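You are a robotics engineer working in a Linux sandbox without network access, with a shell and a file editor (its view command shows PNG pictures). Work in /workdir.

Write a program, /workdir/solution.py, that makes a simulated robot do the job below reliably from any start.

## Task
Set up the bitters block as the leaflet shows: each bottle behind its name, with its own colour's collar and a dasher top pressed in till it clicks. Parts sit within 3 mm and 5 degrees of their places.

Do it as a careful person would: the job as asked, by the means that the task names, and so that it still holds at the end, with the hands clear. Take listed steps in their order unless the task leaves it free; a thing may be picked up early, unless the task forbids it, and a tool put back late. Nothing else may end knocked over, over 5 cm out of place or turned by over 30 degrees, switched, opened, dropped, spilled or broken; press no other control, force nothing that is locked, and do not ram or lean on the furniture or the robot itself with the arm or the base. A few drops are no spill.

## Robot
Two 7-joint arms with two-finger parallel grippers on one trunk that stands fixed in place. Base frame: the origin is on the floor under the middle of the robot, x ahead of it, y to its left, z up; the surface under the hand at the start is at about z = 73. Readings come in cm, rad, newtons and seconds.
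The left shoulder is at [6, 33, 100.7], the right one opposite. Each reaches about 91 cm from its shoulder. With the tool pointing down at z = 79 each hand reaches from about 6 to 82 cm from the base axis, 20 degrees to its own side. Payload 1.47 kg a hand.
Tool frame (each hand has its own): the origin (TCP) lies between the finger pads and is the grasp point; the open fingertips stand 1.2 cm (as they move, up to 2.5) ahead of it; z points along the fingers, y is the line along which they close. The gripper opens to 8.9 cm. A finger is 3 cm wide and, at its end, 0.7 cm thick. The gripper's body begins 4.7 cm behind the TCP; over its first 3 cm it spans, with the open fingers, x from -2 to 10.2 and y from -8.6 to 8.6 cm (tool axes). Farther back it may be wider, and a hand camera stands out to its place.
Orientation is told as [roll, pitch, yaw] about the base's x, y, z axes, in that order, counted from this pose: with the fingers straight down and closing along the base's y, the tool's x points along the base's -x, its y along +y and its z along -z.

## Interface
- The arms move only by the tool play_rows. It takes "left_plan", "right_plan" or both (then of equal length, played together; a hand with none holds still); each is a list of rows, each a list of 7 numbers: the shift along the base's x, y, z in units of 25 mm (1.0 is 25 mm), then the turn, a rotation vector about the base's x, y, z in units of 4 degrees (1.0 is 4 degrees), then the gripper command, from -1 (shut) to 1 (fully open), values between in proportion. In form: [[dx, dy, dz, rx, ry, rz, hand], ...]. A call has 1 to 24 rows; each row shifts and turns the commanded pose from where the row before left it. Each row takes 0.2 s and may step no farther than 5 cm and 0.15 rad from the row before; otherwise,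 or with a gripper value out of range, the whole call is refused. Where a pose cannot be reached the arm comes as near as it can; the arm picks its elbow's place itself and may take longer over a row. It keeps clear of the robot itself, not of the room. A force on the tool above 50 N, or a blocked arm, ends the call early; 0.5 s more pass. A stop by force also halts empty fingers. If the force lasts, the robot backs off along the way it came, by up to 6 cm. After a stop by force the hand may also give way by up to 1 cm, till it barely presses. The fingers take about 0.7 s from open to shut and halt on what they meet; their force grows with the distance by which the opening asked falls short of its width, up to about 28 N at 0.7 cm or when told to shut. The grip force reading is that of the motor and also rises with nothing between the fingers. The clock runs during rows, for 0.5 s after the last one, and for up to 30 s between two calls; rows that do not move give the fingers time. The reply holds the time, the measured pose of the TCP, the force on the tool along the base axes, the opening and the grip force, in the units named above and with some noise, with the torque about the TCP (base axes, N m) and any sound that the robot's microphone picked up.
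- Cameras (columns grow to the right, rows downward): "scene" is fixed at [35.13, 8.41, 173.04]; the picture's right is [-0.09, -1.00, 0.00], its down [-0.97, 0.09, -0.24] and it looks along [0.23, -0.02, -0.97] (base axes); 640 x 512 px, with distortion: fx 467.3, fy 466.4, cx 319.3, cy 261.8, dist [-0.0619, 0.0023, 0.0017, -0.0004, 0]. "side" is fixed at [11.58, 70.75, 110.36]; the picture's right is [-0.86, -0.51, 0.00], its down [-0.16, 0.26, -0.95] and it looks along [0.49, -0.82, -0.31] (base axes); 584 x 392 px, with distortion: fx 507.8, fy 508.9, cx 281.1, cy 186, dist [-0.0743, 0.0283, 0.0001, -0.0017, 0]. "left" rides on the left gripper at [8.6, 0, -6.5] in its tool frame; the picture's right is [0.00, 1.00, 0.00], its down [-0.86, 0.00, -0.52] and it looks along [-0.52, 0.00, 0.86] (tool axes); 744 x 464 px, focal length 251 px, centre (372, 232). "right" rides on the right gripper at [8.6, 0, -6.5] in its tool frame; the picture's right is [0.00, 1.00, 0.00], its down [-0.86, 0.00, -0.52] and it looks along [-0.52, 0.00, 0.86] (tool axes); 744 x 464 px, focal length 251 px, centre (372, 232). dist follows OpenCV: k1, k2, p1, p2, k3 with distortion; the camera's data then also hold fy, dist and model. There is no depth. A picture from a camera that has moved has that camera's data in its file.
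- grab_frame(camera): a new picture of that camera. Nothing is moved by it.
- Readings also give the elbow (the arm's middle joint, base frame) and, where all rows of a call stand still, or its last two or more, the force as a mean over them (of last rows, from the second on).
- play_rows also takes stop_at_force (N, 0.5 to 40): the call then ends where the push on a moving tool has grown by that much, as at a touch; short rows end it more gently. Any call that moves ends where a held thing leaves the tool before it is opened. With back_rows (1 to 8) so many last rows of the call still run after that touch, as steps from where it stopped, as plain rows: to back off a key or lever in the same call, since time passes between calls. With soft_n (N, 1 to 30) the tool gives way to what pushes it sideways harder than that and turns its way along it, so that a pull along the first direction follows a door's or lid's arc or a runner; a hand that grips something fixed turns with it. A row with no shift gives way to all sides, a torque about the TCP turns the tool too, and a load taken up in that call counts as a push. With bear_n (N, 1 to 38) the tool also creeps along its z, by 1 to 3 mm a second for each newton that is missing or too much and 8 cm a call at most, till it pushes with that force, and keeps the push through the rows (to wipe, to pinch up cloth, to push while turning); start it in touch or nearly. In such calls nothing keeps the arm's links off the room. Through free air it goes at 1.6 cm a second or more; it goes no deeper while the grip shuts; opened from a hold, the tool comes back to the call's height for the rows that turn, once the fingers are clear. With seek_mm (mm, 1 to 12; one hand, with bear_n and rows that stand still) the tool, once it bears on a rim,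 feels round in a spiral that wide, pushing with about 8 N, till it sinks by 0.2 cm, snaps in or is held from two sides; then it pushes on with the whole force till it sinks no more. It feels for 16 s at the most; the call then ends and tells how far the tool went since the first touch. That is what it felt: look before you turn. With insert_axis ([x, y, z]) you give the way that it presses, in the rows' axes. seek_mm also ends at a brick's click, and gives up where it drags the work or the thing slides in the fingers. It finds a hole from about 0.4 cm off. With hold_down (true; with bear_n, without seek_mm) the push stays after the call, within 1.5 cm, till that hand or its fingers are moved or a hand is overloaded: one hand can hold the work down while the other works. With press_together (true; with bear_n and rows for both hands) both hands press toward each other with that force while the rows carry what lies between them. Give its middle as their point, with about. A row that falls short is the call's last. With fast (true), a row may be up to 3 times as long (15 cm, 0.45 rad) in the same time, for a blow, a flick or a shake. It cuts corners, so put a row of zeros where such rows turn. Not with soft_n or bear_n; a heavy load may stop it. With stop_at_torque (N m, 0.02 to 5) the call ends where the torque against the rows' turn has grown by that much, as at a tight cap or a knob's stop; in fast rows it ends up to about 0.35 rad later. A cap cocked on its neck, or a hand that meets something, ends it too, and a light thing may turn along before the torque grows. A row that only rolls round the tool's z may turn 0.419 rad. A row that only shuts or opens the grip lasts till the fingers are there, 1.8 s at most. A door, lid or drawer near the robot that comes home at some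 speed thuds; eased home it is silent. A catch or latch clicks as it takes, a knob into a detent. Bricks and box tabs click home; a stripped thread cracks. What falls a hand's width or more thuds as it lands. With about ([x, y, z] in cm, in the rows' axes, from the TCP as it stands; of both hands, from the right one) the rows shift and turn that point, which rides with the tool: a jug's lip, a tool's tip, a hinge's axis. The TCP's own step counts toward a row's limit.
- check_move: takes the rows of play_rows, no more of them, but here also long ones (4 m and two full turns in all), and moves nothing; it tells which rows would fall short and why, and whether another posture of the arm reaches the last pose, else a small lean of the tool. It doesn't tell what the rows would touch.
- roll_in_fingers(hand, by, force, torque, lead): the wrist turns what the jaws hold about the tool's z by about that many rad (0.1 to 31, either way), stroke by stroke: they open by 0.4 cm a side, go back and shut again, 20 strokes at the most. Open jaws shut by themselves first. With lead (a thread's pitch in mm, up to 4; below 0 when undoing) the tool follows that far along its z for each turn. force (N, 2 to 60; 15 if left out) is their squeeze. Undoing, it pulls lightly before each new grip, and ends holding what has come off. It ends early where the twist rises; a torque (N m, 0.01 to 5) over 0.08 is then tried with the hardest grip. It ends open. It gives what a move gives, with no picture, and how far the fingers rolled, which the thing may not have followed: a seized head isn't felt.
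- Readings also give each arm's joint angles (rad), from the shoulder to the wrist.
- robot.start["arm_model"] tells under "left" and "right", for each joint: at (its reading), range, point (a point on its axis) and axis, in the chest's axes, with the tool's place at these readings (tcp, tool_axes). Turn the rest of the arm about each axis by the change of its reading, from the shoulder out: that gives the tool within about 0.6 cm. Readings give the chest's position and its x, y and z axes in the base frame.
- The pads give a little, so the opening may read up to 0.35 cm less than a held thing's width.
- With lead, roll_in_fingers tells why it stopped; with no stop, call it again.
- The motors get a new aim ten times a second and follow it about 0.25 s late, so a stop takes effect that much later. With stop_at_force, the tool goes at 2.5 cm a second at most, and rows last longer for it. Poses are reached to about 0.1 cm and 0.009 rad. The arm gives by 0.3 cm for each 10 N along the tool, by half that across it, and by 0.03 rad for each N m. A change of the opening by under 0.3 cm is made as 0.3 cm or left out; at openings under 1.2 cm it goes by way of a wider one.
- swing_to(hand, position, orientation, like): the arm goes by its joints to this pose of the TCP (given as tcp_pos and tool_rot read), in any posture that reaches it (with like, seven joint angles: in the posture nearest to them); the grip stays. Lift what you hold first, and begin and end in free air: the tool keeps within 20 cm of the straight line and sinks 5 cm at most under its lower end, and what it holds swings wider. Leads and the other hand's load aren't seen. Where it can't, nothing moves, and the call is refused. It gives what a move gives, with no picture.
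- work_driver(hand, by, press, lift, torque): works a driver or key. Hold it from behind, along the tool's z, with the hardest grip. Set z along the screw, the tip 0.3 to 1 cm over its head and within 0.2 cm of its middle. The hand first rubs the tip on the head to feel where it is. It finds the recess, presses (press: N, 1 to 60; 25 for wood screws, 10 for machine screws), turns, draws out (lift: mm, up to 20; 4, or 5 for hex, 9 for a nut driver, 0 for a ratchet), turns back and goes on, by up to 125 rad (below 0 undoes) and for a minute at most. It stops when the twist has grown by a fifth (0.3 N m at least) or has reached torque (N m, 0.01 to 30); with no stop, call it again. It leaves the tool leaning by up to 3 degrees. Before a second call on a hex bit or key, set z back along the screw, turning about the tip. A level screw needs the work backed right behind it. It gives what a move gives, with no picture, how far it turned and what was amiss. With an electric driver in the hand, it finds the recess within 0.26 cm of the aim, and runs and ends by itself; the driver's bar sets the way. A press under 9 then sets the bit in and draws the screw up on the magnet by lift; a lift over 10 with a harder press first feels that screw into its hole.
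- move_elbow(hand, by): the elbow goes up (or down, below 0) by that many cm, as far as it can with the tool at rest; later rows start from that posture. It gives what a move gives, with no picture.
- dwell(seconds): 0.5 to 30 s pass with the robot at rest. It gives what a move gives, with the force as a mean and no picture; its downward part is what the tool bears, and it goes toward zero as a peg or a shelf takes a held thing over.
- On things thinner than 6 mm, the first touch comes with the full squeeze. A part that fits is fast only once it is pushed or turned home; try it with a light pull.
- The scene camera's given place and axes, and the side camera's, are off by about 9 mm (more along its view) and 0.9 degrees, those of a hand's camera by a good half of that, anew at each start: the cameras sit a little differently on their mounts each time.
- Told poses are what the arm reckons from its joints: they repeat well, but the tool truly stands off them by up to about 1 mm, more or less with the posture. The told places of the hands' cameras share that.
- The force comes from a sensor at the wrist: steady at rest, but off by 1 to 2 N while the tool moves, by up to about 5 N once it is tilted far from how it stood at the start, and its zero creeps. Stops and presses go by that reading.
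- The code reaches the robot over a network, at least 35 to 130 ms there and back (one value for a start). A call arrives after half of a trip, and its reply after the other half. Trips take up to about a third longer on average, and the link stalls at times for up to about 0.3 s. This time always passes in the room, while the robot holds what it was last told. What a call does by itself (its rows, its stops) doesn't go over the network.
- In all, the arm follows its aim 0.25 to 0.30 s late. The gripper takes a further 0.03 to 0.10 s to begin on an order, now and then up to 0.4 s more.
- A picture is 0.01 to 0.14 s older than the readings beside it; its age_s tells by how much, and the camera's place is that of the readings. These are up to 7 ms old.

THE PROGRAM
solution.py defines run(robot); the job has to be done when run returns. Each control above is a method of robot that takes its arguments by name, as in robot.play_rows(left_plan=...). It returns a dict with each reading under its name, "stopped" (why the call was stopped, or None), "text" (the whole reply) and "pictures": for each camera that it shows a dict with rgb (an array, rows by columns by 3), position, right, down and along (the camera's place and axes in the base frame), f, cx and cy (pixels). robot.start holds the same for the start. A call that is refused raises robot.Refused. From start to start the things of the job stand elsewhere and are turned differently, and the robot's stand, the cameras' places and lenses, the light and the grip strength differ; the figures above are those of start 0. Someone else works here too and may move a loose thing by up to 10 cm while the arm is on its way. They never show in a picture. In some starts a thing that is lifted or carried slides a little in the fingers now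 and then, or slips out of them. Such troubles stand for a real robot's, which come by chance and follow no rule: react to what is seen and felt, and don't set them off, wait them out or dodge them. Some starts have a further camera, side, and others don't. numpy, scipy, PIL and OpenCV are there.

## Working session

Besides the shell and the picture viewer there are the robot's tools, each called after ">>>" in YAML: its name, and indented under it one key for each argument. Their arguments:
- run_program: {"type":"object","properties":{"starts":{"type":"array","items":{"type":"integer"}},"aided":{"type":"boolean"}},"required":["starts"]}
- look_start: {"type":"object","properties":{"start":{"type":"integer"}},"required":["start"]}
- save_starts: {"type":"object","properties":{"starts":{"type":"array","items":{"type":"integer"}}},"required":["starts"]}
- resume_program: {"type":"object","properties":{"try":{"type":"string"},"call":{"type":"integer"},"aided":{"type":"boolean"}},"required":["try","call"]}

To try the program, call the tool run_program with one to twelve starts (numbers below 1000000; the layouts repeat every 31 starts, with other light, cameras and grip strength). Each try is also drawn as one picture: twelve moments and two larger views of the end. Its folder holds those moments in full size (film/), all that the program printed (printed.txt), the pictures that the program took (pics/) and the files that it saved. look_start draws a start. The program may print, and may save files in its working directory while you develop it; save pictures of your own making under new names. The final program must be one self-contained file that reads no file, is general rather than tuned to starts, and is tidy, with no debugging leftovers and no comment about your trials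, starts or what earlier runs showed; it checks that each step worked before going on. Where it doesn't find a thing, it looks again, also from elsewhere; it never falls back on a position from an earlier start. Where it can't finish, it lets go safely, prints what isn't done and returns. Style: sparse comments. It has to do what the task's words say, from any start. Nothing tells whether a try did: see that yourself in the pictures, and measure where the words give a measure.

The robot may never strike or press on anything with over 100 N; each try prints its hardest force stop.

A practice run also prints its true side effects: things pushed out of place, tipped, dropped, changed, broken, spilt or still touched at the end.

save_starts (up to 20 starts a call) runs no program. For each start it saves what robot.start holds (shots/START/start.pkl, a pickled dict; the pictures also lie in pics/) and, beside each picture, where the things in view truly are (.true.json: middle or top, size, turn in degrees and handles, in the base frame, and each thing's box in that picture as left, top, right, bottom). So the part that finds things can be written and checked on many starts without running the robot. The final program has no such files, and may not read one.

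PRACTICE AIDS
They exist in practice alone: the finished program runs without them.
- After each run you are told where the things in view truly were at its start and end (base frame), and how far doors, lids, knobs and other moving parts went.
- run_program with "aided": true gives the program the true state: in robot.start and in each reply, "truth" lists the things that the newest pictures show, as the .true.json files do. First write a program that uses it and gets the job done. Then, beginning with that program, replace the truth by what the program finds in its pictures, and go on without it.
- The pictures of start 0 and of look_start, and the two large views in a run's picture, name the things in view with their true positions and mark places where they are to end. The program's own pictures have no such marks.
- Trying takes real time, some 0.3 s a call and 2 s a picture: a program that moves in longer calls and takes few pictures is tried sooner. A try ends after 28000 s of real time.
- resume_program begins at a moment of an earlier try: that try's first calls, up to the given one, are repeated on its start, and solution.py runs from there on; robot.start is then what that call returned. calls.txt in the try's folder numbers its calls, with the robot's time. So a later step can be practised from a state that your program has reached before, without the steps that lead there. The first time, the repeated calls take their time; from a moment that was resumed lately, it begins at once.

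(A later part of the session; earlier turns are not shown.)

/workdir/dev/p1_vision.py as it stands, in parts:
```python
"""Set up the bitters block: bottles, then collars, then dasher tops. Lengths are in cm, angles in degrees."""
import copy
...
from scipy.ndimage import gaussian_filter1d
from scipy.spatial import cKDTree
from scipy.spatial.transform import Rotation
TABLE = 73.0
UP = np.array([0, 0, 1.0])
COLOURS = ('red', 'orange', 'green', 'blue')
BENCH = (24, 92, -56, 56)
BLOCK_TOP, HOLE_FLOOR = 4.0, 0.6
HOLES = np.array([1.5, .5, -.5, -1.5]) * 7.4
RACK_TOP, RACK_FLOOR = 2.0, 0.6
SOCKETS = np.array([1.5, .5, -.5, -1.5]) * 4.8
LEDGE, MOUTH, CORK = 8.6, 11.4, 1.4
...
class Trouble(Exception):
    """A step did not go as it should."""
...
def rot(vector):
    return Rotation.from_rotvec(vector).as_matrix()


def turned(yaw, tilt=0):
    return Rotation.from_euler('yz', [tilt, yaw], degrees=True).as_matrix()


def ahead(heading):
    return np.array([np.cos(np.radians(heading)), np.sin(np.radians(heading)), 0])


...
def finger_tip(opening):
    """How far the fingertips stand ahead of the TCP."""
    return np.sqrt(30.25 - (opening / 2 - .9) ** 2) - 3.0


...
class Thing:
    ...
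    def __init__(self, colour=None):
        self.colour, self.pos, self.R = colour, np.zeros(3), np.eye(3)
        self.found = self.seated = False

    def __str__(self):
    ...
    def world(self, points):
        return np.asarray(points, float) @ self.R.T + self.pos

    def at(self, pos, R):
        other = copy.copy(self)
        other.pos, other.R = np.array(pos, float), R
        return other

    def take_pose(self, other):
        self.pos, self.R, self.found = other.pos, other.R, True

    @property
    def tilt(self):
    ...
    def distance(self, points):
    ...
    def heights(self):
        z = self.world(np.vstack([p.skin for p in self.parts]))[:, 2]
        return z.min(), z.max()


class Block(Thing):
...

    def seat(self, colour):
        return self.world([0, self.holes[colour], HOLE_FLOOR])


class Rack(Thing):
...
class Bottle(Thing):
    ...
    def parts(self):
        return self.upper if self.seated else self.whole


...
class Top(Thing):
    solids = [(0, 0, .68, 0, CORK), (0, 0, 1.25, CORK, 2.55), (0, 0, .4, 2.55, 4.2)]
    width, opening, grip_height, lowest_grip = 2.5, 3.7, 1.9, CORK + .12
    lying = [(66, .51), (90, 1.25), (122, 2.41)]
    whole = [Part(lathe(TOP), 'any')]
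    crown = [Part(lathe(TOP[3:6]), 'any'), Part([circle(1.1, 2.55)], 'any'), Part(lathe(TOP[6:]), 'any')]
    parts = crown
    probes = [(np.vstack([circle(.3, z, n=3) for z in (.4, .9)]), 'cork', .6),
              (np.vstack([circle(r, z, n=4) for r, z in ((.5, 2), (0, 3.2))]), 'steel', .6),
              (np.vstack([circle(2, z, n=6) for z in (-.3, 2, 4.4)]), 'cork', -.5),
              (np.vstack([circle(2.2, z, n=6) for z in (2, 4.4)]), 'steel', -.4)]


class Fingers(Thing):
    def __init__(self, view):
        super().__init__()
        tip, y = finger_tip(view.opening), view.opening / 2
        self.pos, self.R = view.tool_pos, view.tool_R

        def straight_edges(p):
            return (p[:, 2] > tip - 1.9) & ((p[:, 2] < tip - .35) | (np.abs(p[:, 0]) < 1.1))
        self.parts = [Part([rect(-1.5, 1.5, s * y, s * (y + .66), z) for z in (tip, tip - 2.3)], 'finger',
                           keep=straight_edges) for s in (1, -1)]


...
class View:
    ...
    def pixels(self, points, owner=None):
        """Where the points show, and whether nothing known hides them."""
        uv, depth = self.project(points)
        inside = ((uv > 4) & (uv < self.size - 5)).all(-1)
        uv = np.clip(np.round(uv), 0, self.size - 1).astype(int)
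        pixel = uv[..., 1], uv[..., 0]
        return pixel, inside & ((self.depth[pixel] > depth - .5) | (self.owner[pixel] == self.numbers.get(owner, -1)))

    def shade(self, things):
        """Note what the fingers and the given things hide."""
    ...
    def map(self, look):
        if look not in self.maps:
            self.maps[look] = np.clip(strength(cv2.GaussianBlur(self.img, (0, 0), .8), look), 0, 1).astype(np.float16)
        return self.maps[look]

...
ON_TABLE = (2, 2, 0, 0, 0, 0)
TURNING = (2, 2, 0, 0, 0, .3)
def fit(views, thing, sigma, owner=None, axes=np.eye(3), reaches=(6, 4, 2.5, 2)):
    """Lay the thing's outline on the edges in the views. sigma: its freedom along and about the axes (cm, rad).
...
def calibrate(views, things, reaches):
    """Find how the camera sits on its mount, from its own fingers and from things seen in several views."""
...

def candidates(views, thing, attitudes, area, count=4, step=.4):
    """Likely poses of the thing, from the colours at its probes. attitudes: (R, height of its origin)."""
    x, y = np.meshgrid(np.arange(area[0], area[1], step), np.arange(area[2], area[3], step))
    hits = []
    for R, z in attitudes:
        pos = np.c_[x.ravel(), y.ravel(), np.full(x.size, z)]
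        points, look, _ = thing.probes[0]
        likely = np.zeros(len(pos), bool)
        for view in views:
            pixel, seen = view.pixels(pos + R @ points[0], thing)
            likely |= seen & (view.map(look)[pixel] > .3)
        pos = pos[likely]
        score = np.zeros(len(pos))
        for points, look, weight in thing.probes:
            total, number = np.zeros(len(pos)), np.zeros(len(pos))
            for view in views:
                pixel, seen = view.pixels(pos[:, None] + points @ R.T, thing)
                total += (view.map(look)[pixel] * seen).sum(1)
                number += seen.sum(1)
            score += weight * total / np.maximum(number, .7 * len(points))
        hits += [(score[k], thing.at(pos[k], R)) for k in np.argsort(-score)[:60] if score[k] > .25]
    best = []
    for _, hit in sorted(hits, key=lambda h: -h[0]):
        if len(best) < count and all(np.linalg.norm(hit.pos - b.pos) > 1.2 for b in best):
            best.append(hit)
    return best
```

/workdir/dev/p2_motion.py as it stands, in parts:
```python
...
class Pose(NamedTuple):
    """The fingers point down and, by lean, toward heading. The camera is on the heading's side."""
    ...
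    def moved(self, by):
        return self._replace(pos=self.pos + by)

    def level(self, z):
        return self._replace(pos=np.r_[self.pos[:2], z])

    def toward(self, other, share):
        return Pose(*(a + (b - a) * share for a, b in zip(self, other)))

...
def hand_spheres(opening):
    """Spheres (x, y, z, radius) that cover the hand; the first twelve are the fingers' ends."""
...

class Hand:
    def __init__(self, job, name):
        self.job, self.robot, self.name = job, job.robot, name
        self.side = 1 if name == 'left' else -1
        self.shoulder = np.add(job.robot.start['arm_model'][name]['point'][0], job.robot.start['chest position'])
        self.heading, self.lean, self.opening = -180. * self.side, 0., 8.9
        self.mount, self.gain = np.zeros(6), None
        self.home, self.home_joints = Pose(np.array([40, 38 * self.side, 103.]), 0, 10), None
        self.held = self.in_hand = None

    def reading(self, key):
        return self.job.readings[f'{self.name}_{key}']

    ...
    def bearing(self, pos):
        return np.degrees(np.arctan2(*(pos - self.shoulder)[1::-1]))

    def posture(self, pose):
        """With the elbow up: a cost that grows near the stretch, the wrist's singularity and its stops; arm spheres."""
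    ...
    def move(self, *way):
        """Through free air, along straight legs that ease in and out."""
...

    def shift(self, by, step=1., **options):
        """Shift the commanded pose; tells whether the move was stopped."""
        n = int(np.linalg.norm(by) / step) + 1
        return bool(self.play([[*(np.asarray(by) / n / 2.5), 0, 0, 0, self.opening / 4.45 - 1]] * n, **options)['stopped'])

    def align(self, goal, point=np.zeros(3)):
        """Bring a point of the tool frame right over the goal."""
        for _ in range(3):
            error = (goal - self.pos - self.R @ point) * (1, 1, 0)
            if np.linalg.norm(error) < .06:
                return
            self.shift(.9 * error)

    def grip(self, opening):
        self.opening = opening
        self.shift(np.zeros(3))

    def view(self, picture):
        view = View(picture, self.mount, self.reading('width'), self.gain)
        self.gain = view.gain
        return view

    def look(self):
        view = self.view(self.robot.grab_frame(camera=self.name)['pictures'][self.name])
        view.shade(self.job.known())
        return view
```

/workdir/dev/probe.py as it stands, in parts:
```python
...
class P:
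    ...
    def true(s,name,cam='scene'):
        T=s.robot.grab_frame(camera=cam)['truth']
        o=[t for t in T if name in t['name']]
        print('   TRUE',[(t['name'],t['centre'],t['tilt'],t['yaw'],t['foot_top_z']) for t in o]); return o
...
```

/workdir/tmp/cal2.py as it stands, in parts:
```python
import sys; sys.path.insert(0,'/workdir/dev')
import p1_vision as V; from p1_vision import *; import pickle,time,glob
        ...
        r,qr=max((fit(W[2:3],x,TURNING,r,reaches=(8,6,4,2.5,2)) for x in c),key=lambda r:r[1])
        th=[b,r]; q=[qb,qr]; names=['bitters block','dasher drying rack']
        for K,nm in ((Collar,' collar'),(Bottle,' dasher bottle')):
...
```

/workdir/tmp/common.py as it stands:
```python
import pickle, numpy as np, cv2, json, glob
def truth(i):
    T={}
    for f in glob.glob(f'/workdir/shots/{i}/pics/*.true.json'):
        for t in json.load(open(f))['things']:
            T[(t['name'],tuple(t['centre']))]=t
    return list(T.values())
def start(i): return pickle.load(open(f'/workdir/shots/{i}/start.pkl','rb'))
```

View /workdir/tmp/m0.png

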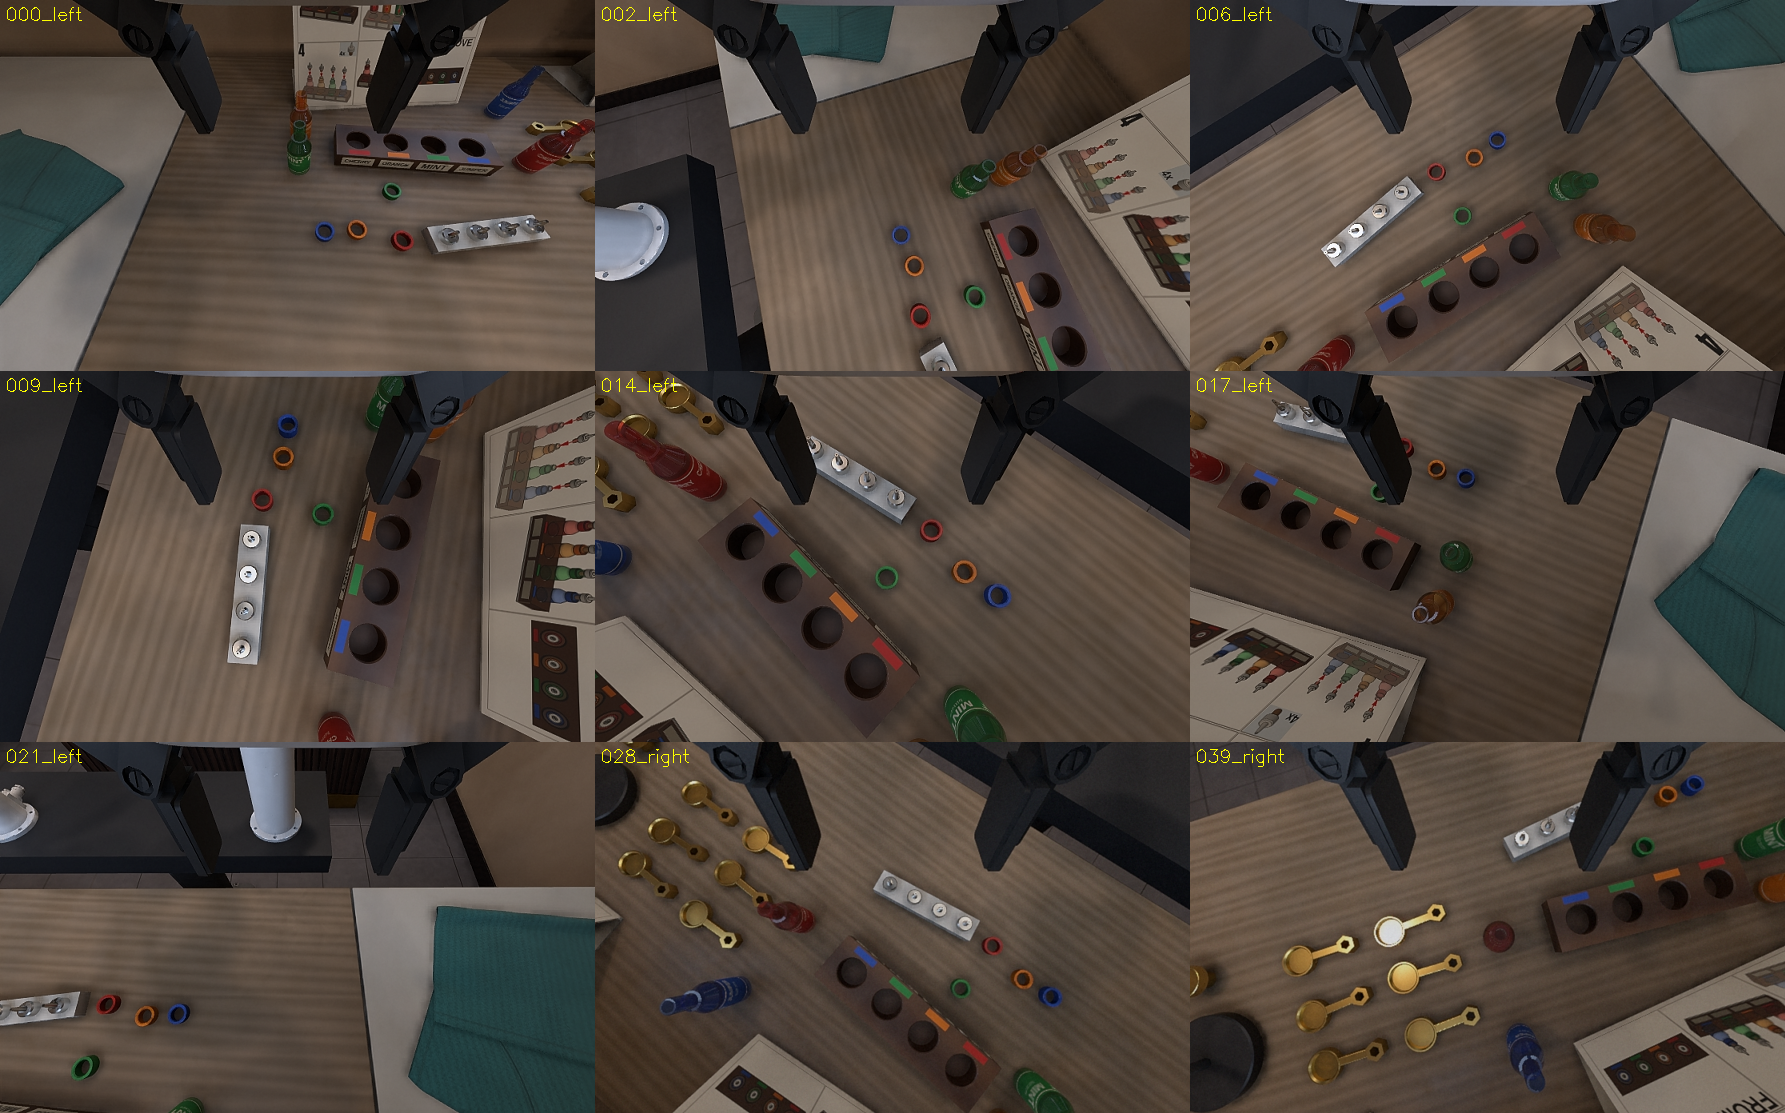

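```bash
cd /workdir; python - <<'E'
import cv2,numpy as np,glob,json
L=[]
for f,box in (('runs/009_start2/pics/009_left.png',(590,40,744,464)),('start0/pics/000_scene.png',(285,45,515,190))):
    im=cv2.imread(f)
    if 'left' in f: im=im[::-1,::-1]
    im=im[box[1]:box[3],box[0]:box[2]]
    if 'left' in f: im=np.rot90(im)
    s=1300/im.shape[1]; L.append(cv2.resize(im,None,fx=s,fy=s,interpolation=cv2.INTER_CUBIC)[:,:1299])
cv2.imwrite('tmp/m0.png',np.clip(np.vstack(L)*1.3,0,255).astype(np.uint8))
j=json.load(open('shots/0/pics/000_scene.true.json')); print(j.keys()); print(j['things'][:3]); print({k:v for k,v in j.items() if k!='things'})
E
```

```text
dict_keys(['time_s', 'things'])
[{'name': 'bitters block', 'centre': [65.4, -1.2, 75.0], 'size': [31.0, 8.4, 4.0], 'yaw': -81.0, 'tilt': 0, 'foot_top_z': [73.0, 77.0], 'box': [273, 189, 419, 258]}, {'name': 'red dasher bottle', 'centre': [59.4, -25.6, 78.7], 'size': [4.5, 4.5, 11.4], 'yaw': -93.0, 'tilt': 0, 'foot_top_z': [73.0, 84.4], 'box': [445, 224, 475, 252]}, {'name': 'red collar', 'centre': [42.4, 3.4, 73.6], 'size': [3.2, 3.0, 1.3], 'yaw': -107.0, 'tilt': 0, 'foot_top_z': [73.0, 74.3], 'box': [326, 322, 341, 337]}]
{'time_s': 0.0}
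```

View /workdir/tmp/m0.png

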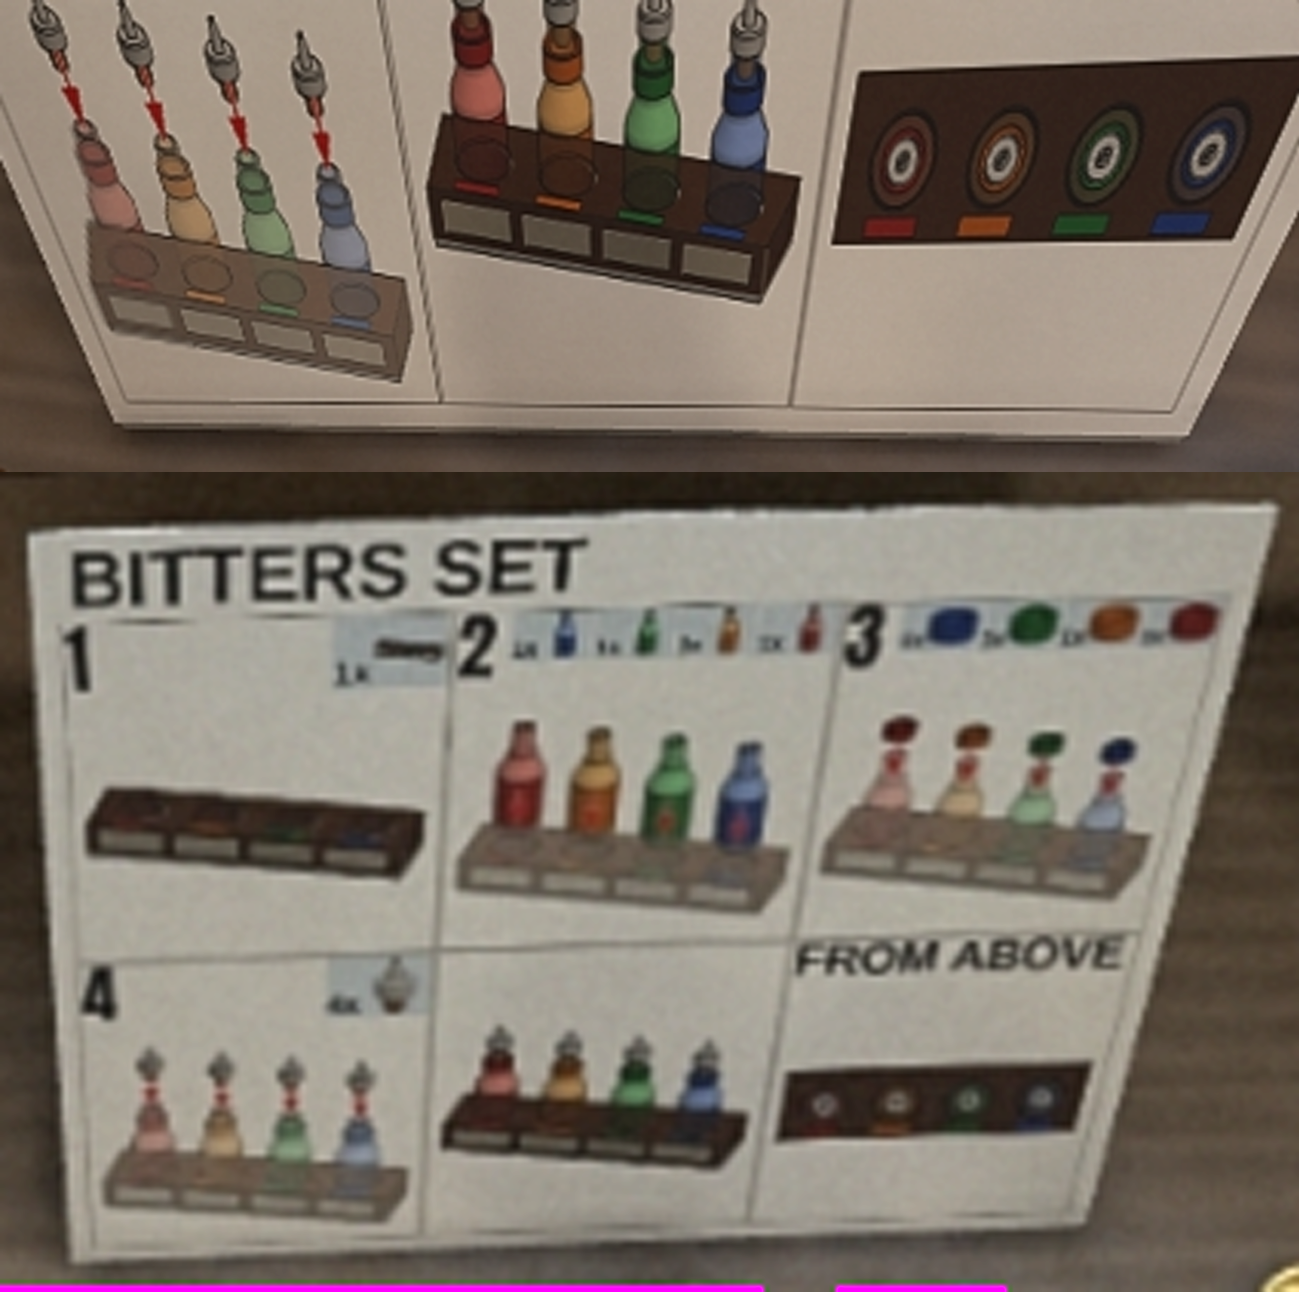

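```bash
cd /workdir; python - <<'E'
import sys; sys.path.insert(0,'tmp')
from common import *
s=start(0)
print(s['arm_model']['left']['range'], s['arm_model']['right']['range']); print([k for k in s])
E
grep -h -i "click\|sound\|heard" -r runs/*/printed.txt | head; sed -n 1,12p runs/008_start0/printed.txt | cut -c1-400
```

```text
[[-3.05433, 3.05433], [-2.02458, 2.05949], [-3.05433, 3.05433], [-0.05236, 3.15905], [-3.05433, 3.05433], [-1.65806, 3.10669], [-3.05433, 3.05433]] [[-3.05433, 3.05433], [-2.02458, 2.05949], [-3.05433, 3.05433], [-0.05236, 3.15905], [-3.05433, 3.05433], [-1.65806, 3.10669], [-3.05433, 3.05433]]
['stopped', 'text', 'clock', 'left_tcp_pos', 'left_tool_rot', 'left_contact_force', 'left_ft_torque', 'left_width', 'left_gripper_force', 'left_joint angles', 'left_elbow', 'right_tcp_pos', 'right_tool_rot', 'right_contact_force', 'right_ft_torque', 'right_width', 'right_gripper_force', 'right_joint angles', 'right_elbow', 'chest position', 'chest axes', 'pictures', 'arm_model']
go [45, 25, 102] -40 20 l -> [45.08, 24.98, 102.02] [0.003, 0.349, 2.45] F [-0.4, 0.7, 0.8] w 8.89 0.0  4.5 {}
go [45, -30, 102] -30 20 r -> [45.17, -30.15, 102.08] [0.003, 0.351, 2.618] F [0.2, -0.1, -0.5] w 8.89 0.0  11.6 {}
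go [40, -40, 102] -30 20 r -> [40.09, -40.2, 102.02] [0.002, 0.351, 2.621] F [0.0, 0.5, 0.1] w 8.89 0.0  13.0 {}
go [55, 10, 100] -20 22 l -> [55.11, 9.95, 99.98] [-0.004, 0.38, 2.791] F [-0.2, 0.6, 0.5] w 8.89 0.0  15.1 {}
go [58, 0, 92] -50 30 l -> [58.06, -0.02, 91.95] [0.0, 0.525, 2.269] F [-1.0, 0.3, 0.9] w 8.89 0.0  16.8 {}
go [58, 10, 90] 45 30 l -> [58.09, 10.05, 90.03] [0.007, 0.524, -2.353] F [-0.1, 0.5, -0.1] w 8.89 0.2  20.1 {}
go [60, 10, 90] -90 15 l -> [60.14, 10.03, 89.98] [0.002, 0.263, 1.566] F [-0.2, 0.2, 0.4] w 8.89 0.1  24.7 {}
go [56, 12, 90] -150 15 l -> [56.2, 12.04, 89.95] [0.0, 0.265, 0.522] F [0.1, -0.1, 0.2] w 8.89 0.1  27.0 {}
go [52, 12, 90] -90 0 l -> [52.22, 12.01, 90.02] [-0.003, 0.0, 1.574] F [0.0, 0.1, 0.0] w 8.89 0.0  29.6 {}
go [55, 5, 90] -100 45 l -> [55.28, 4.94, 90.05] [-0.002, 0.785, 1.395] F [-1.2, 0.4, 1.2] w 8.89 0.1  31.8 {}
go [58.0, 21.6, 90.0] -70 22 l -> [58.22, 21.69, 89.97] [-0.002, 0.386, 1.92] F [-0.6, 0.2, 0.8] w 8.89 0.1  33.7 {}
go [58.0, 21.6, 86.0] -70 45 l -> [58.21, 21.57, 86.01] [0.002, 0.783, 1.923] F [-1.1, 0.9, 1.5] w 8.89 0.0  35.2 {}
```

```bash
cd /workdir; python - <<'E'
import re
p='dev/p1_vision.py'; s=open(p).read()
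s=s.replace("""        self.found = self.seated = False
""","""        self.found, self.base = False, None
""")
s=s.replace("""    def take_pose(self, other):
        self.pos, self.R, self.found = other.pos, other.R, True

""","")
s=s.replace("""    def seat(self, colour):
        return self.world([0, self.holes[colour], HOLE_FLOOR])

""","")
s=s.replace("return self.upper if self.seated else self.whole","return self.upper if self.base else self.whole")
s=s.replace("    parts = crown\n","")
s=s.replace("""'steel', -.4)]

""","""'steel', -.4)]

    @property
    def parts(self):
        return self.whole if self.tilt > 45 else self.crown

""")
s=s.replace("self.pos, self.R = view.tool_pos, view.tool_R\n","self.pos, self.R = view.tool_pos + view.tool_R @ (.07, .03, -.15), view.tool_R\n")
open(p,'w').write(s)
p='dev/p2_motion.py'; s=open(p).read()
s=s.replace("Pose(np.array([40, 38 * self.side, 103.]), 0, 10), None","Pose(np.array([48, 42 * self.side, 102.]), 0, 12), None")
s=s.replace("""    def shift(self, by,""",'''    def travel(self, goal):
        """Move to the goal, changing the lean on the way where that spares the wrist."""
        def strain(way):
            legs = zip([self.pose, *way], way)
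            poses = [a.toward(b, s) for a, b in legs for s in np.linspace(0, 1, 12 // len(way))]
            return sum(min(self.posture(p)[0], 50) for p in poses) + 4 * len(way)
        middle = self.pose.toward(goal, .5)
        self.move(*min([[goal]] + [[middle._replace(lean=middle.lean + d), goal] for d in (-20, -10, 10)], key=strain))

    def shift(self, by,''')
s=s.replace("""    def view(self, picture):""",'''    def take(self, thing):
        self.held, self.in_hand = thing, thing.at((thing.pos - self.pos) @ self.R, self.R.T @ thing.R)

    def holds(self):
        return self.held is not None and abs(self.reading('width') - self.held.width) < .4

    def carrying(self, pos, heading):
        """The pose in which the held thing stands upright at pos."""
        axis = self.in_hand.R[:, 2]
        pose = Pose(pos, heading, np.degrees(np.arctan2(axis[0], -axis[2])))
        return pose.moved(-pose.R @ self.in_hand.pos)

    def view(self, picture):''')
s=s.replace("""class Hand:""",'''def grasp(thing, heading, angle):
    """The pose for a grip with that angle between the fingers and the thing's axis."""
    tilt = np.degrees(np.arctan2(thing.R[:, 2] @ ahead(heading), thing.R[2, 2]))
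    across, _, axis = turned(heading, tilt).T
    behind = np.interp(angle, (0, 22, 35, 55, 90), (1.5, .45, .3, -.2, -1))
    corner = thing.pos + thing.lowest_grip * axis - behind * across
    pose = Pose(corner, heading, angle - tilt)
    pose = pose.moved(-pose.R @ (-1.5, 0, finger_tip(thing.width)))
    lowest = (pose.pos + [(x, 0, finger_tip(thing.width)) for x in (-1.5, 1.5)] @ pose.R.T)[:, 2].min()
    return pose.moved(UP * max(TABLE + .2 - lowest, 0))


class Hand:''')
open(p,'w').write(s)
E
cat > dev/p3_job.py <<'E'


# ---------------------------------------------------------------- the job

SURE = .38
SURVEY = [((50, 24, 101), -110, 15), ((54, 12, 100), -35, 25), ((54, 0, 95), -80, 25), ((54, 2, 95), 40, 18),
          ((60, 25, 98), 20, 25)]
LEANS = (14, 20, 26, 32, 38, 44, 50)


class Seat(NamedTuple):
    """Where a thing goes: a point of its base (or of the bench), so far under the rim."""
    base: Thing
    point: tuple
    depth: float

    @property
    def pos(self):
        return self.base.world(self.point) if self.base else np.array(self.point)


class Job:
    def __init__(self, robot):
        self.robot, self.readings = robot, robot.start
        self.hands = [Hand(self, 'left'), Hand(self, 'right')]
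        self.block, self.rack = Block(), Rack()
        self.bottles, self.collars, self.tops = ([kind(c) for c in COLOURS] for kind in (Bottle, Collar, Top))
        self.parts = self.bottles + self.collars + self.tops
        self.done = set()

    def known(self):
        return [t for t in (self.block, self.rack, *self.parts) if t.found]

    def seat(self, thing):
        bottle = self.bottles[COLOURS.index(thing.colour)]
        if thing is bottle:
            return Seat(self.block, (0, self.block.holes[thing.colour], HOLE_FLOOR), BLOCK_TOP - HOLE_FLOOR)
        depth = CORK if thing in self.tops else MOUTH - LEDGE
        return Seat(bottle, (0, 0, MOUTH - depth), depth)

    def free_sockets(self, top):
        seats = [Seat(self.rack, (0, y, RACK_FLOOR), RACK_TOP - RACK_FLOOR) for y in SOCKETS if self.rack.found]
        return [s for s in seats if self.is_free(top.at(s.pos, np.eye(3)), top)]

    def is_free(self, guess, thing):
        middle = guess.world([0, 0, guess.grip_height])
        return all(t.distance(middle) > .3 for t in self.known() if t is not thing)

    def ceiling(self):
        return max(t.heights()[1] for t in self.known() if all(t is not h.held for h in self.hands))

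    # ------------------------------------------------------------ finding

    def update(self, thing, fitted):
        """Take over a fitted pose; what stands in the thing goes with it."""
        for other in self.known():
            if other.base is thing:
                self.update(other, other.at(fitted.world((other.pos - thing.pos) @ thing.R), other.R))
        thing.pos, thing.R, thing.base, thing.found = fitted.pos, fitted.R, fitted.base, True

    def guesses(self, thing, views, area):
        """Groups of poses to try, the likeliest group first."""
        if thing.found:
            yield [thing]
        if thing is self.block:
            yield candidates(views, thing, [(turned(a), TABLE) for a in range(-60, 61, 3)], area, 3)
            return
        if thing is self.rack:
            yield candidates(views, thing, [(turned(a), TABLE) for a in range(-90, 90, 5)], area, 3, .8)
            return
        loose = thing.at(thing.pos, np.eye(3))
        loose.base = self.rack
        if thing in self.tops:
            yield [loose.at(s.pos, np.eye(3)) for s in self.free_sockets(thing)]
        loose.base = None
        if thing not in self.tops:
            yield candidates(views, loose, [(np.eye(3), TABLE)], area, owner=thing)
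        for tilt, height in thing.lying:
            yield candidates(views, loose, [(turned(a, tilt), TABLE + height) for a in range(0, 360, 15)], area, 6,
                             owner=thing)

    def locate(self, thing, views, area=BENCH):
        for guesses in self.guesses(thing, views, area):
            fits = [fit(views, g, TURNING if g.tilt > 45 or thing not in self.parts else ON_TABLE, thing) for g in guesses]
            for fitted, quality in sorted(fits, key=lambda f: -f[1]):
                if quality > SURE and (thing not in self.parts or fitted.base or self.is_free(fitted, thing)):
                    self.update(thing, fitted)
                    for view in views:
                        view.shade(self.known())
                    return True
        return False

    def name_holes(self, views):
        def shown(colour, y):
            strip = self.block.world([(-3.3, y + d, BLOCK_TOP) for d in np.linspace(-1.5, 1.5, 7)])
            return sum((v.map(colour)[pixel] * seen).sum() for v in views for pixel, seen in [v.pixels(strip, self.block)])
        order = linear_sum_assignment([[shown(c, y) for c in COLOURS] for y in HOLES], maximize=True)[1]
        self.block.name_holes([COLOURS[k] for k in order])

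    def survey_poses(self, hand):
        return [Pose(np.multiply(pos, (1., hand.side, 1)), heading * hand.side, lean) for pos, heading, lean in SURVEY]

    def survey(self, hand):
        """Look over the bench, and find how this hand's camera sits."""
        views = []
        for pose in self.survey_poses(hand):
            hand.move(pose)
            views.append(hand.look())
        views.append(hand.view(self.robot.start['pictures'][hand.name]))
        hand.park()
        calibrate(views, [], (16, 12, 8, 4, 2))
        for view in views:
            view.shade(self.known())
        seen = [t for t in (self.block, self.rack, *self.bottles, *self.collars) if self.locate(t, views)]
        if self.block in seen:
            self.name_holes(views)
        copies = [t.at(t.pos, t.R) for t in seen]
        calibrate(views, seen, (5, 3, 2, 2))
        for thing, before in zip(seen, copies):
            after, thing.pos, thing.R = thing.at((*thing.pos[:2], TABLE), thing.R), before.pos, before.R
            self.update(thing, after)
        for top in self.tops:
            self.locate(top, views[1:4])

    def search(self, thing):
        """Look for the thing round where it was last, then all over the bench."""
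        thing.found = False
        for hand in sorted(self.hands, key=lambda h: (h.parked, -h.side * thing.pos[1])):
            if not hand.held:
                self.make_way(hand)
                hand.grip(8.9)
                views = []
                for pose in self.survey_poses(hand)[::-1]:
                    hand.travel(pose.moved(UP * 1))
                    views.append(hand.look())
                    if thing in self.tops:
                        self.locate(self.rack, views[-2:])
                    if len(views) > 1 and self.locate(thing, views[-2:]):
                        return
        raise Trouble(f'the {thing} is nowhere to be seen')

    def follow(self, thing, view):
        """Check in a fresh view where the thing is; tells how far it has moved."""
        before = thing.pos
        area = np.add(before[[0, 0, 1, 1]], (-14, 14, -14, 14))
        if thing.base:
            self.follow(thing.base, view)
        if not self.locate(thing, [view], area):
            thing.found = False
            raise Trouble(f'the {thing} is no longer where it was')
        return np.linalg.norm(thing.pos - before)

    def see_in_hand(self, hand, view):
        """Find how the held thing sits in the fingers."""
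        thing = hand.held
        pivot = thing.world([0, 0, thing.grip_height])
        starts = [thing.at(pivot + R @ (thing.pos - pivot) - UP * slide, R @ thing.R)
                  for slide in (0, .35, .7) for R in (rot(hand.R[:, 1] * a) for a in (0, .15, -.15))]
        fits = [fit([view], s, (.3, .08, .3, .015, .08, 0), thing, hand.R) for s in starts]
        fitted, quality = fits[np.argmax([q + .08 * (k == 0) for k, (_, q) in enumerate(fits)])]
        if quality > .25:
            thing.pos, thing.R = fitted.pos, fitted.R
            hand.take(thing)

    # ------------------------------------------------------------ planning

    def rate(self, hand, pose, thing, base):
        """A cost for coming down to this pose, from the posture and from how near the arm gets to other things."""
        cost, arm = hand.posture(pose)
        if arm is None or pose.pos[1] * hand.side < -27:
            return np.inf
        spheres = hand_spheres(thing.opening)
        points = np.vstack([pose.pos + spheres[:, :3] @ pose.R.T, arm[:, :3]])
        radii = np.r_[spheres[:, 3], arm[:, 3]]
        gaps = [(points[:, 2] - radii - TABLE + 1)[12:]]
        gaps += [(t.distance(points) - radii)[12 * (t is base):] for t in self.known() if t is not thing]
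        gap = np.concatenate(gaps).min()
        high = pose.level(max(pose.pos[2] + 5, self.ceiling() + 2 + thing.grip_height, 93))
        return cost + hand.posture(high)[0] + (max(1.2 - gap, 0) / .4) ** 2 if gap > -.2 else np.inf

    def best_pose(self, hand, thing, base, poses):
        """The cheapest of the poses, which may be given in any number of turns."""
        rated = [(np.inf, None)]
        for pose in poses:
            off = (pose.heading - hand.bearing(pose.pos) + 180) % 360 - 180
            pose = pose._replace(heading=hand.bearing(pose.pos) + off)
            rated.append((self.rate(hand, pose, thing, base) + (off / 120) ** 2, pose))
        return min(rated, key=lambda r: r[0])

    def plan(self, thing, seat):
        """Cost, hand, heading and angle of the best grip for bringing the thing to the seat."""
        placed, options = thing.at(seat.pos, np.eye(3)), []
        lying = thing.tilt > 45
        headings = [np.degrees(np.arctan2(thing.R[1, 2], thing.R[0, 2]))] if lying else range(-135, 136, 15)
        for hand in self.hands:
            for angle in thing.tilt + np.array([-15, -10, -5, 0]) if lying else LEANS:
                cost, pick = self.best_pose(hand, thing, thing.base, [grasp(thing, h, angle) for h in headings])
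                if cost < 30:
                    cost += self.best_pose(hand, thing, seat.base, [grasp(placed, h, angle) for h in range(-90, 91, 15)])[0]
                    options.append((cost + (not lying) * ((angle - 24) / 15) ** 2 + .5 * hand.parked, hand, pick.heading, angle))
        return min(options, key=lambda o: o[0], default=(np.inf, None, 0, 0))

    def resting_place(self, thing):
        """A free place that both hands reach."""
        if thing in self.tops:
            return min(self.free_sockets(thing), key=lambda s: np.linalg.norm(s.pos[:2] - (54, 0)), default=None)
        spots = np.array([(x, y, TABLE + .5) for x in range(40, 62) for y in range(-20, 21)], float)
        room = np.min([t.distance(spots) for t in self.known() if t is not thing], 0)
        best = np.argmax(np.minimum(room, 7) - .1 * np.linalg.norm(spots[:, :2] - (53, 0), axis=1))
        return Seat(None, (*spots[best, :2], TABLE), 0)

    # ------------------------------------------------------------ handling

    def make_way(self, hand):
        for other in self.hands:
            if other is not hand:
                other.park()
        hand.parked = False

    def rise(self, hand):
        """Straight up, till the fingers and their load clear everything."""
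        lowest = min(hand.held.heights()[0] if hand.held else np.inf, hand.pos[2] - 3)
        if lowest < self.ceiling() + 1.5:
            hand.move(hand.pose.moved(UP * (self.ceiling() + 2 - lowest)))

    def pick(self, hand, thing, heading, angle):
        """Tells whether the thing was still there to be taken as planned."""
        self.make_way(hand)
        hand.opening = thing.opening
        pose = grasp(thing, heading, angle)
        for height in (max(self.ceiling() + 5, pose.pos[2] + 8), pose.pos[2] + 3.5):
            hand.travel(pose.level(height))
            if self.follow(thing, hand.look()) > 1:
                return False
            pose = grasp(thing, heading, angle)
        hand.align(pose.pos)
        if hand.shift((pose.pos - hand.pos) * UP, .5, stop_at_force=4):
            raise Trouble(f'the fingers met something on their way down to the {thing}')
        hand.grip(0)
        middle = thing.world([0, 0, thing.grip_height])
        thing.pos, thing.base = thing.pos - hand.R[:, 1] * ((middle - hand.pos) @ hand.R[:, 1]), None
        hand.take(thing)
        self.check_hold(hand)
        return True

    def check_hold(self, hand):
        if not hand.holds():
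            raise Trouble(f'the {hand.held} is not in the fingers')

    def carry(self, hand, seat):
        """Bring the held thing over the seat, by what the camera shows of the two."""
        thing = hand.held
        self.rise(hand)
        self.check_hold(hand)
        cost, goal = self.best_pose(hand, thing, seat.base, [hand.carrying(seat.pos, h) for h in range(-120, 121, 15)])
        if cost == np.inf:
            raise Trouble(f'the {thing} cannot be brought to its place as it is held')
        back = (thing not in self.bottles) * (2 * UP - (3 + goal.lean / 25) * ahead(goal.heading))
        watch = goal.moved(UP * (seat.depth + 1.3) + back)
        hand.travel(watch.level(max(watch.pos[2], hand.pos[2])))
        for _ in range(2):
            if seat.base and self.follow(seat.base, hand.look()) > 1:
                return self.carry(hand, seat)
            if hand.pos[2] < watch.pos[2] + 2:
                break
            hand.move(watch)
        self.check_hold(hand)
        self.see_in_hand(hand, hand.look())
        hand.move(hand.carrying(seat.pos + UP * (seat.depth + 1), goal.heading))
        hand.align(seat.pos, hand.in_hand.pos)

    def lower(self, hand, seat):
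        """Down till it touches; tells how far above the seat that is."""
        hand.shift(UP * (seat.pos[2] - hand.held.pos[2] - .8), .3, stop_at_force=4)
        return hand.held.pos[2] - seat.pos[2]

    def press(self, hand, seat):
        for _ in range(2):
            hand.shift(UP * (seat.pos[2] - hand.held.pos[2] - 1.3), .12, stop_at_force=38)
            if 'click' in self.readings['text']:
                return True
        return False

    def place(self, hand, seat):
        thing = hand.held
        self.carry(hand, seat)
        short = self.lower(hand, seat)
        self.check_hold(hand)
        if short > max(seat.depth - .15 if thing in self.tops else seat.depth / 2, .8):
            raise Trouble(f'the {thing} did not go in')
        if thing in self.tops and seat.base is not self.rack and not self.press(hand, seat):
            raise Trouble(f'the {thing} did not click')
        hand.held = None
        thing.pos, thing.R, thing.base = seat.pos, np.eye(3), seat.base
        hand.grip(thing.opening)
        self.rise(hand)

    def recover(self):
        for hand in self.hands:
            if hand.held and not hand.holds():
                hand.held.found, hand.held = False, None
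                hand.grip(3)
            if not hand.parked:
                self.rise(hand)

    def attempt(self, thing):
        seat = self.seat(thing)
        hand = next((h for h in self.hands if h.held), None)
        if not hand:
            for needed in (self.block, seat.base, thing):
                if not needed.found:
                    self.search(needed)
            cost, hand, heading, angle = self.plan(thing, seat)
            rest = self.resting_place(thing) if cost > 12 else None
            if rest and (thing.tilt > 45 or np.linalg.norm(rest.pos - thing.pos) > 6):
                seat, (cost, hand, heading, angle) = rest, self.plan(thing, rest)
            if cost == np.inf:
                raise Trouble(f'the {thing} is out of reach')
            if not self.pick(hand, thing, heading, angle):
                self.rise(hand)
                return
        self.place(hand, seat)
        if seat == self.seat(thing):
            self.done.add(thing)

    def install(self, thing):
        for _ in range(8):
            try:
                self.attempt(thing)
            except Trouble as trouble:
                print(f'Trying again: {trouble}.')
                self.recover()
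            if thing in self.done:
                return
        raise Trouble(f'the {thing} could not be put in place')

    def work(self):
        for hand in self.hands:
            self.survey(hand)
        if not self.block.found:
            self.search(self.block)
        for thing in self.parts:
            self.install(thing)

    def finish(self):
        for hand in self.hands:
            hand.park()


def run(robot):
    job = Job(robot)
    try:
        job.work()
    except Trouble as trouble:
        print(f'Giving up: {trouble}.')
    job.finish()
    left = [str(t) for t in job.parts if t not in job.done]
    print(f'Not done: {", ".join(left)}.' if left else 'The bitters block is set up.')
E
python - <<'E'
p='/workdir/dev/p1_vision.py'; s=open(p).read()
s=s.replace("from scipy.spatial import cKDTree","from scipy.optimize import linear_sum_assignment\nfrom scipy.spatial import cKDTree")
s=s.replace("def candidates(views, thing, attitudes, area, count=4, step=.4):","def candidates(views, thing, attitudes, area, count=4, step=.4, owner=None):")
s=s.replace("    hits = []\n    for R, z in attitudes","    hits, owner = [], owner or thing\n    for R, z in attitudes")
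s=s.replace("view.pixels(pos + R @ points[0], thing)","view.pixels(pos + R @ points[0], owner)").replace("view.pixels(pos[:, None] + points @ R.T, thing)","view.pixels(pos[:, None] + points @ R.T, owner)")
open(p,'w').write(s)
p='/workdir/dev/p2_motion.py'; s=open(p).read()
s=s.replace("self.home, self.home_joints = Pose(np.array([48, 42 * self.side, 102.]), 0, 12), None","self.home, self.parked = Pose(np.array([48, 42 * self.side, 102.]), 0, 12), False")
s=s.replace("""    def shift(self, by,""",'''    def park(self):
        if not self.parked:
            self.travel(self.home)
            self.parked = True

    def shift(self, by,''')
open(p,'w').write(s)
E
cat > dev/build.sh <<'E'
#!/bin/bash
# build.sh [appendix files...]
cd /workdir; cat dev/p1_vision.py dev/p2_motion.py dev/p3_job.py > dev/sol.py; cat dev/sol.py "$@" > solution.py; python -c "import solution"
E
chmod +x dev/build.sh; dev/build.sh
cat > tmp/planall.py <<'E'
import sys; sys.path.insert(0,'/workdir/dev')
from sol import *; from common import *; import time
np.set_printoptions(precision=2,suppress=True,linewidth=200,legacy='1.25')
class R: pass
def job_from_truth(n):
    r=R(); r.start=start(n); j=Job(r); T=truth(n); tops=iter(j.tops)
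    for t in sorted(T,key=lambda t:-t['centre'][1]):
        nm=t['name']; c=np.array(t['centre']); th=None
        if nm=='bitters block': th=j.block; th.R=turned(t['yaw']+90); th.name_holes(COLOURS)
        elif nm=='dasher drying rack': th=j.rack; th.R=turned(t['yaw']+90)
        elif nm=='dasher top':
            th=next(tops); th.base=j.rack if t['tilt']<30 else None
        elif nm.endswith(' collar') and nm.split()[0] in COLOURS: th=j.collars[COLOURS.index(nm.split()[0])]
        elif nm.endswith('dasher bottle'): th=j.bottles[COLOURS.index(nm.split()[0])]
        if th: th.pos=np.r_[c[:2],t['foot_top_z'][0]]; th.found=True
    return j
if __name__=='__main__':
  for n in map(int,sys.argv[1:]):
    j=job_from_truth(n); out=[]; t0=time.time()
    for th in j.parts:
        if not th.found: out.append('--'); continue
        s=j.seat(th)
        if not s.base.found: out.append('-b'); continue
        c,h,hd,a=j.plan(th,s); out.append('%s%.0f/%.0f/%.0f'%(h.name[0] if h else '?',c,hd,a))
        th.pos,th.base=s.pos,s.base
    print(n,j.block.pos[:2],' '.join(out),'%.0fs'%(time.time()-t0),flush=True)
E
cd tmp; (python planall.py $(seq 0 15) > o1.txt &  python planall.py $(seq 16 30) > o2.txt; wait); cat o1.txt o2.txt
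```

```text
0 [65.4 -1.2] r0/60/26 l0/15/20 r0/45/26 r0/45/20 r1/105/20 r0/15/20 r0/-15/20 r0/0/26 l0/15/20 l0/-90/20 l0/-90/26 l0/-90/26 12s
1 [70.3 -1.2] r1/-30/32 l0/0/20 l0/30/26 r0/-15/26 l0/30/20 r0/0/26 r0/-15/20 r0/75/20 l0/-75/20 l0/-75/20 l0/-75/26 r0/-45/20 11s
2 [66.6 -1.2] r0/60/26 l0/-30/20 l0/-45/20 r0/-15/26 r1/105/26 r0/90/20 l0/30/20 r0/90/20 l0/-90/20 l0/-90/20 l0/-90/20 l0/-0/26 13s
3 [63.9  2.7] r1/60/26 l0/-30/20 l0/-45/20 r0/45/20 r0/75/26 l1/-75/20 r0/0/20 l1/60/20 r0/105/26 r0/105/20 r0/105/20 l0/15/20 12s
4 [71.7  9.3] l0/-60/26 l0/-30/20 l0/45/20 l0/0/26 l0/-60/20 l1/-60/20 r0/-15/26 r0/75/20 l0/30/20 l0/-105/20 l0/-105/20 l0/0/26 11s
5 [63.6  3.8] r0/60/26 l0/-30/20 l0/-60/20 r0/-15/20 r0/-15/26 r0/-0/20 r0/-15/20 r0/105/20 r1/90/26 l0/-90/20 l0/-90/20 l0/-90/20 13s
6 [64.7  4.2] r0/-30/26 l0/0/20 l0/30/20 r0/-15/20 r0/0/26 r0/0/20 r0/-0/20 r1/105/20 r1/105/26 r1/105/20 l1/-90/20 l0/-0/20 14s
7 [64.3 -5.2] r0/-45/20 l0/15/20 l0/-60/26 r0/-15/20 l1/-105/20 r1/-15/20 l1/30/26 r0/105/20 l0/-90/20 l0/-90/20 l0/-75/20 l1/-15/32 11s
8 [71.5 -5.7] r0/45/20 l0/15/26 r0/30/26 r0/0/20 r0/90/20 r0/75/20 r0/90/20 r0/105/20 l0/-105/20 l0/-105/26 r1/90/20 r1/75/20 13s
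9 [66.2 -1.9] l0/-60/20 l0/0/20 l0/-45/20 r0/-30/20 r0/-15/26 r0/105/20 l1/0/26 r0/0/26 r0/105/26 r0/105/20 r1/105/20 l0/-105/26 14s
10 [72.7 -1.3] l0/-60/26 l0/30/26 l1/-60/26 r0/-15/20 l0/-60/20 r0/15/26 r0/90/20 r0/-15/20 l0/-90/20 l0/-90/26 l0/-90/26 r1/-45/20 10s
11 [63.3 -3.2] r0/-30/20 l0/-0/20 l0/-45/20 r0/-30/20 r0/105/20 r0/30/20 r1/-15/32 r0/90/20 l0/-90/20 l0/-105/20 l0/-90/20 l0/-105/26 13s
12 [65.7 10.5] l0/-60/20 l0/30/20 l0/45/20 l0/-15/26 l1/-90/20 l2/60/20 r0/90/26 l1/60/20 l0/-90/20 l0/-90/20 l0/-105/20 l0/-105/20 11s
13 [68.1 -9.7] r0/45/26 l0/15/26 r0/45/26 r0/15/20 r0/90/20 r0/-15/20 l0/0/26 r0/90/26 l0/-90/20 l0/-105/26 l0/-90/26 r1/-45/20 12s
14 [66.9  4.8] l0/-45/26 l0/15/20 l0/-45/20 r0/0/20 r0/0/26 l1/60/20 r0/45/14 r0/15/20 r0/90/26 r0/105/20 l0/-105/20 l0/-105/26 12s
15 [64.9 -0.4] r0/60/26 l0/-15/20 l0/-45/20 r0/-30/26 r0/90/26 r0/15/20 r0/-15/20 r0/105/20 l0/-105/20 l0/-105/20 l0/-105/20 l0/-15/20 12s
16 [62.8 -7.2] r0/45/20 l0/15/20 r0/45/20 r0/-30/20 r0/-15/20 r0/90/20 l1/30/26 r1/-30/26 l0/-90/20 l0/-90/20 l0/-75/20 l0/-90/32 11s
17 [65.5 -5.8] r0/-45/26 l0/-30/20 r0/45/20 r0/-30/20 r1/105/20 r0/-15/20 l0/15/20 r1/-15/20 l0/-90/20 l0/-90/20 l0/-90/20 r1/-60/20 12s
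18 [68.1  3.4] l0/-45/26 l0/-0/20 l0/30/20 r0/-15/20 l1/30/20 l1/60/20 r0/-0/20 r0/-0/20 l5/60/20 l0/15/20 l0/-105/20 l0/-0/26 13s
19 [62. -8.] r0/-45/20 l0/15/20 r0/45/20 r0/-30/20 r0/-15/26 r0/105/20 l0/15/20 r0/90/20 l1/-90/20 l0/-90/20 l0/-90/20 l1/-105/32 12s
20 [63.1 -4.5] r0/45/20 l0/15/20 r0/90/20 r0/-30/20 l1/-105/20 r0/15/20 l0/15/20 r0/0/20 l0/-105/20 l0/-90/20 l0/-90/20 l0/-90/26 12s
21 [66.1  9.6] l0/-30/26 l0/-30/20 l0/45/20 r0/15/20 r0/0/26 r1/105/32 r0/90/20 r0/15/20 r1/105/26 r0/105/26 r0/105/20 l0/15/20 12s
22 [71.2 -2.6] l0/-45/20 l0/-45/26 l0/30/26 r0/45/20 l1/30/20 r0/105/26 l0/-90/26 r0/75/20 l0/-90/20 l0/-90/20 l0/-90/26 r1/90/20 14s
23 [72.1  2.1] r1/-30/32 l0/-15/20 l0/45/26 r0/15/20 l0/-75/20 r0/105/26 r0/90/26 r1/60/26 l0/-90/20 l0/-90/26 l0/-90/26 r1/-45/20 10s
24 [66.  -1.4] r0/60/26 l0/0/20 l0/-45/20 r0/15/20 r0/-15/20 r0/30/26 r0/-15/26 r0/90/20 l0/-75/20 l0/-75/20 l0/-75/26 l1/-45/26 13s
25 [70.   8.9] l0/-45/26 l0/0/20 l0/45/20 r0/15/20 l1/30/20 l0/45/20 r0/-0/26 r0/-0/26 l0/-90/20 l0/-90/20 l0/-90/26 l0/0/26 11s
26 [66.1 -6.4] l0/-30/26 l0/15/20 r0/75/26 r0/45/20 r0/-0/20 r0/90/20 l0/-90/26 r1/105/20 l0/-105/20 l0/-105/20 l0/-105/26 l1/-15/32 12s
27 [66.6  8.3] l0/-45/20 l0/-30/20 l0/-45/20 r0/30/20 l1/45/20 r0/105/26 r0/90/20 r0/75/26 l0/-90/20 l0/-90/20 l0/-90/20 l0/-90/26 13s
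28 [65.1 -4.8] r0/-45/26 l0/15/20 r0/60/26 r0/30/20 l1/-105/20 l0/45/20 r0/-15/20 r1/-15/20 l0/-90/20 l0/-90/20 l0/-75/20 r1/-60/20 11s
29 [62.1 -6.1] r0/-45/20 l0/-45/20 r0/60/26 r0/-30/20 r0/105/20 r1/105/20 l0/-105/20 r0/0/20 l0/-90/20 l0/-90/20 l0/-90/20 l0/-90/26 13s
30 [68.5 10.3] l1/-60/32 l0/15/20 l0/45/20 r0/15/20 l1/-90/20 r1/15/32 r0/15/26 l0/-60/20 l0/-90/20 l0/-90/20 l0/-90/20 l0/-90/20 11s
```

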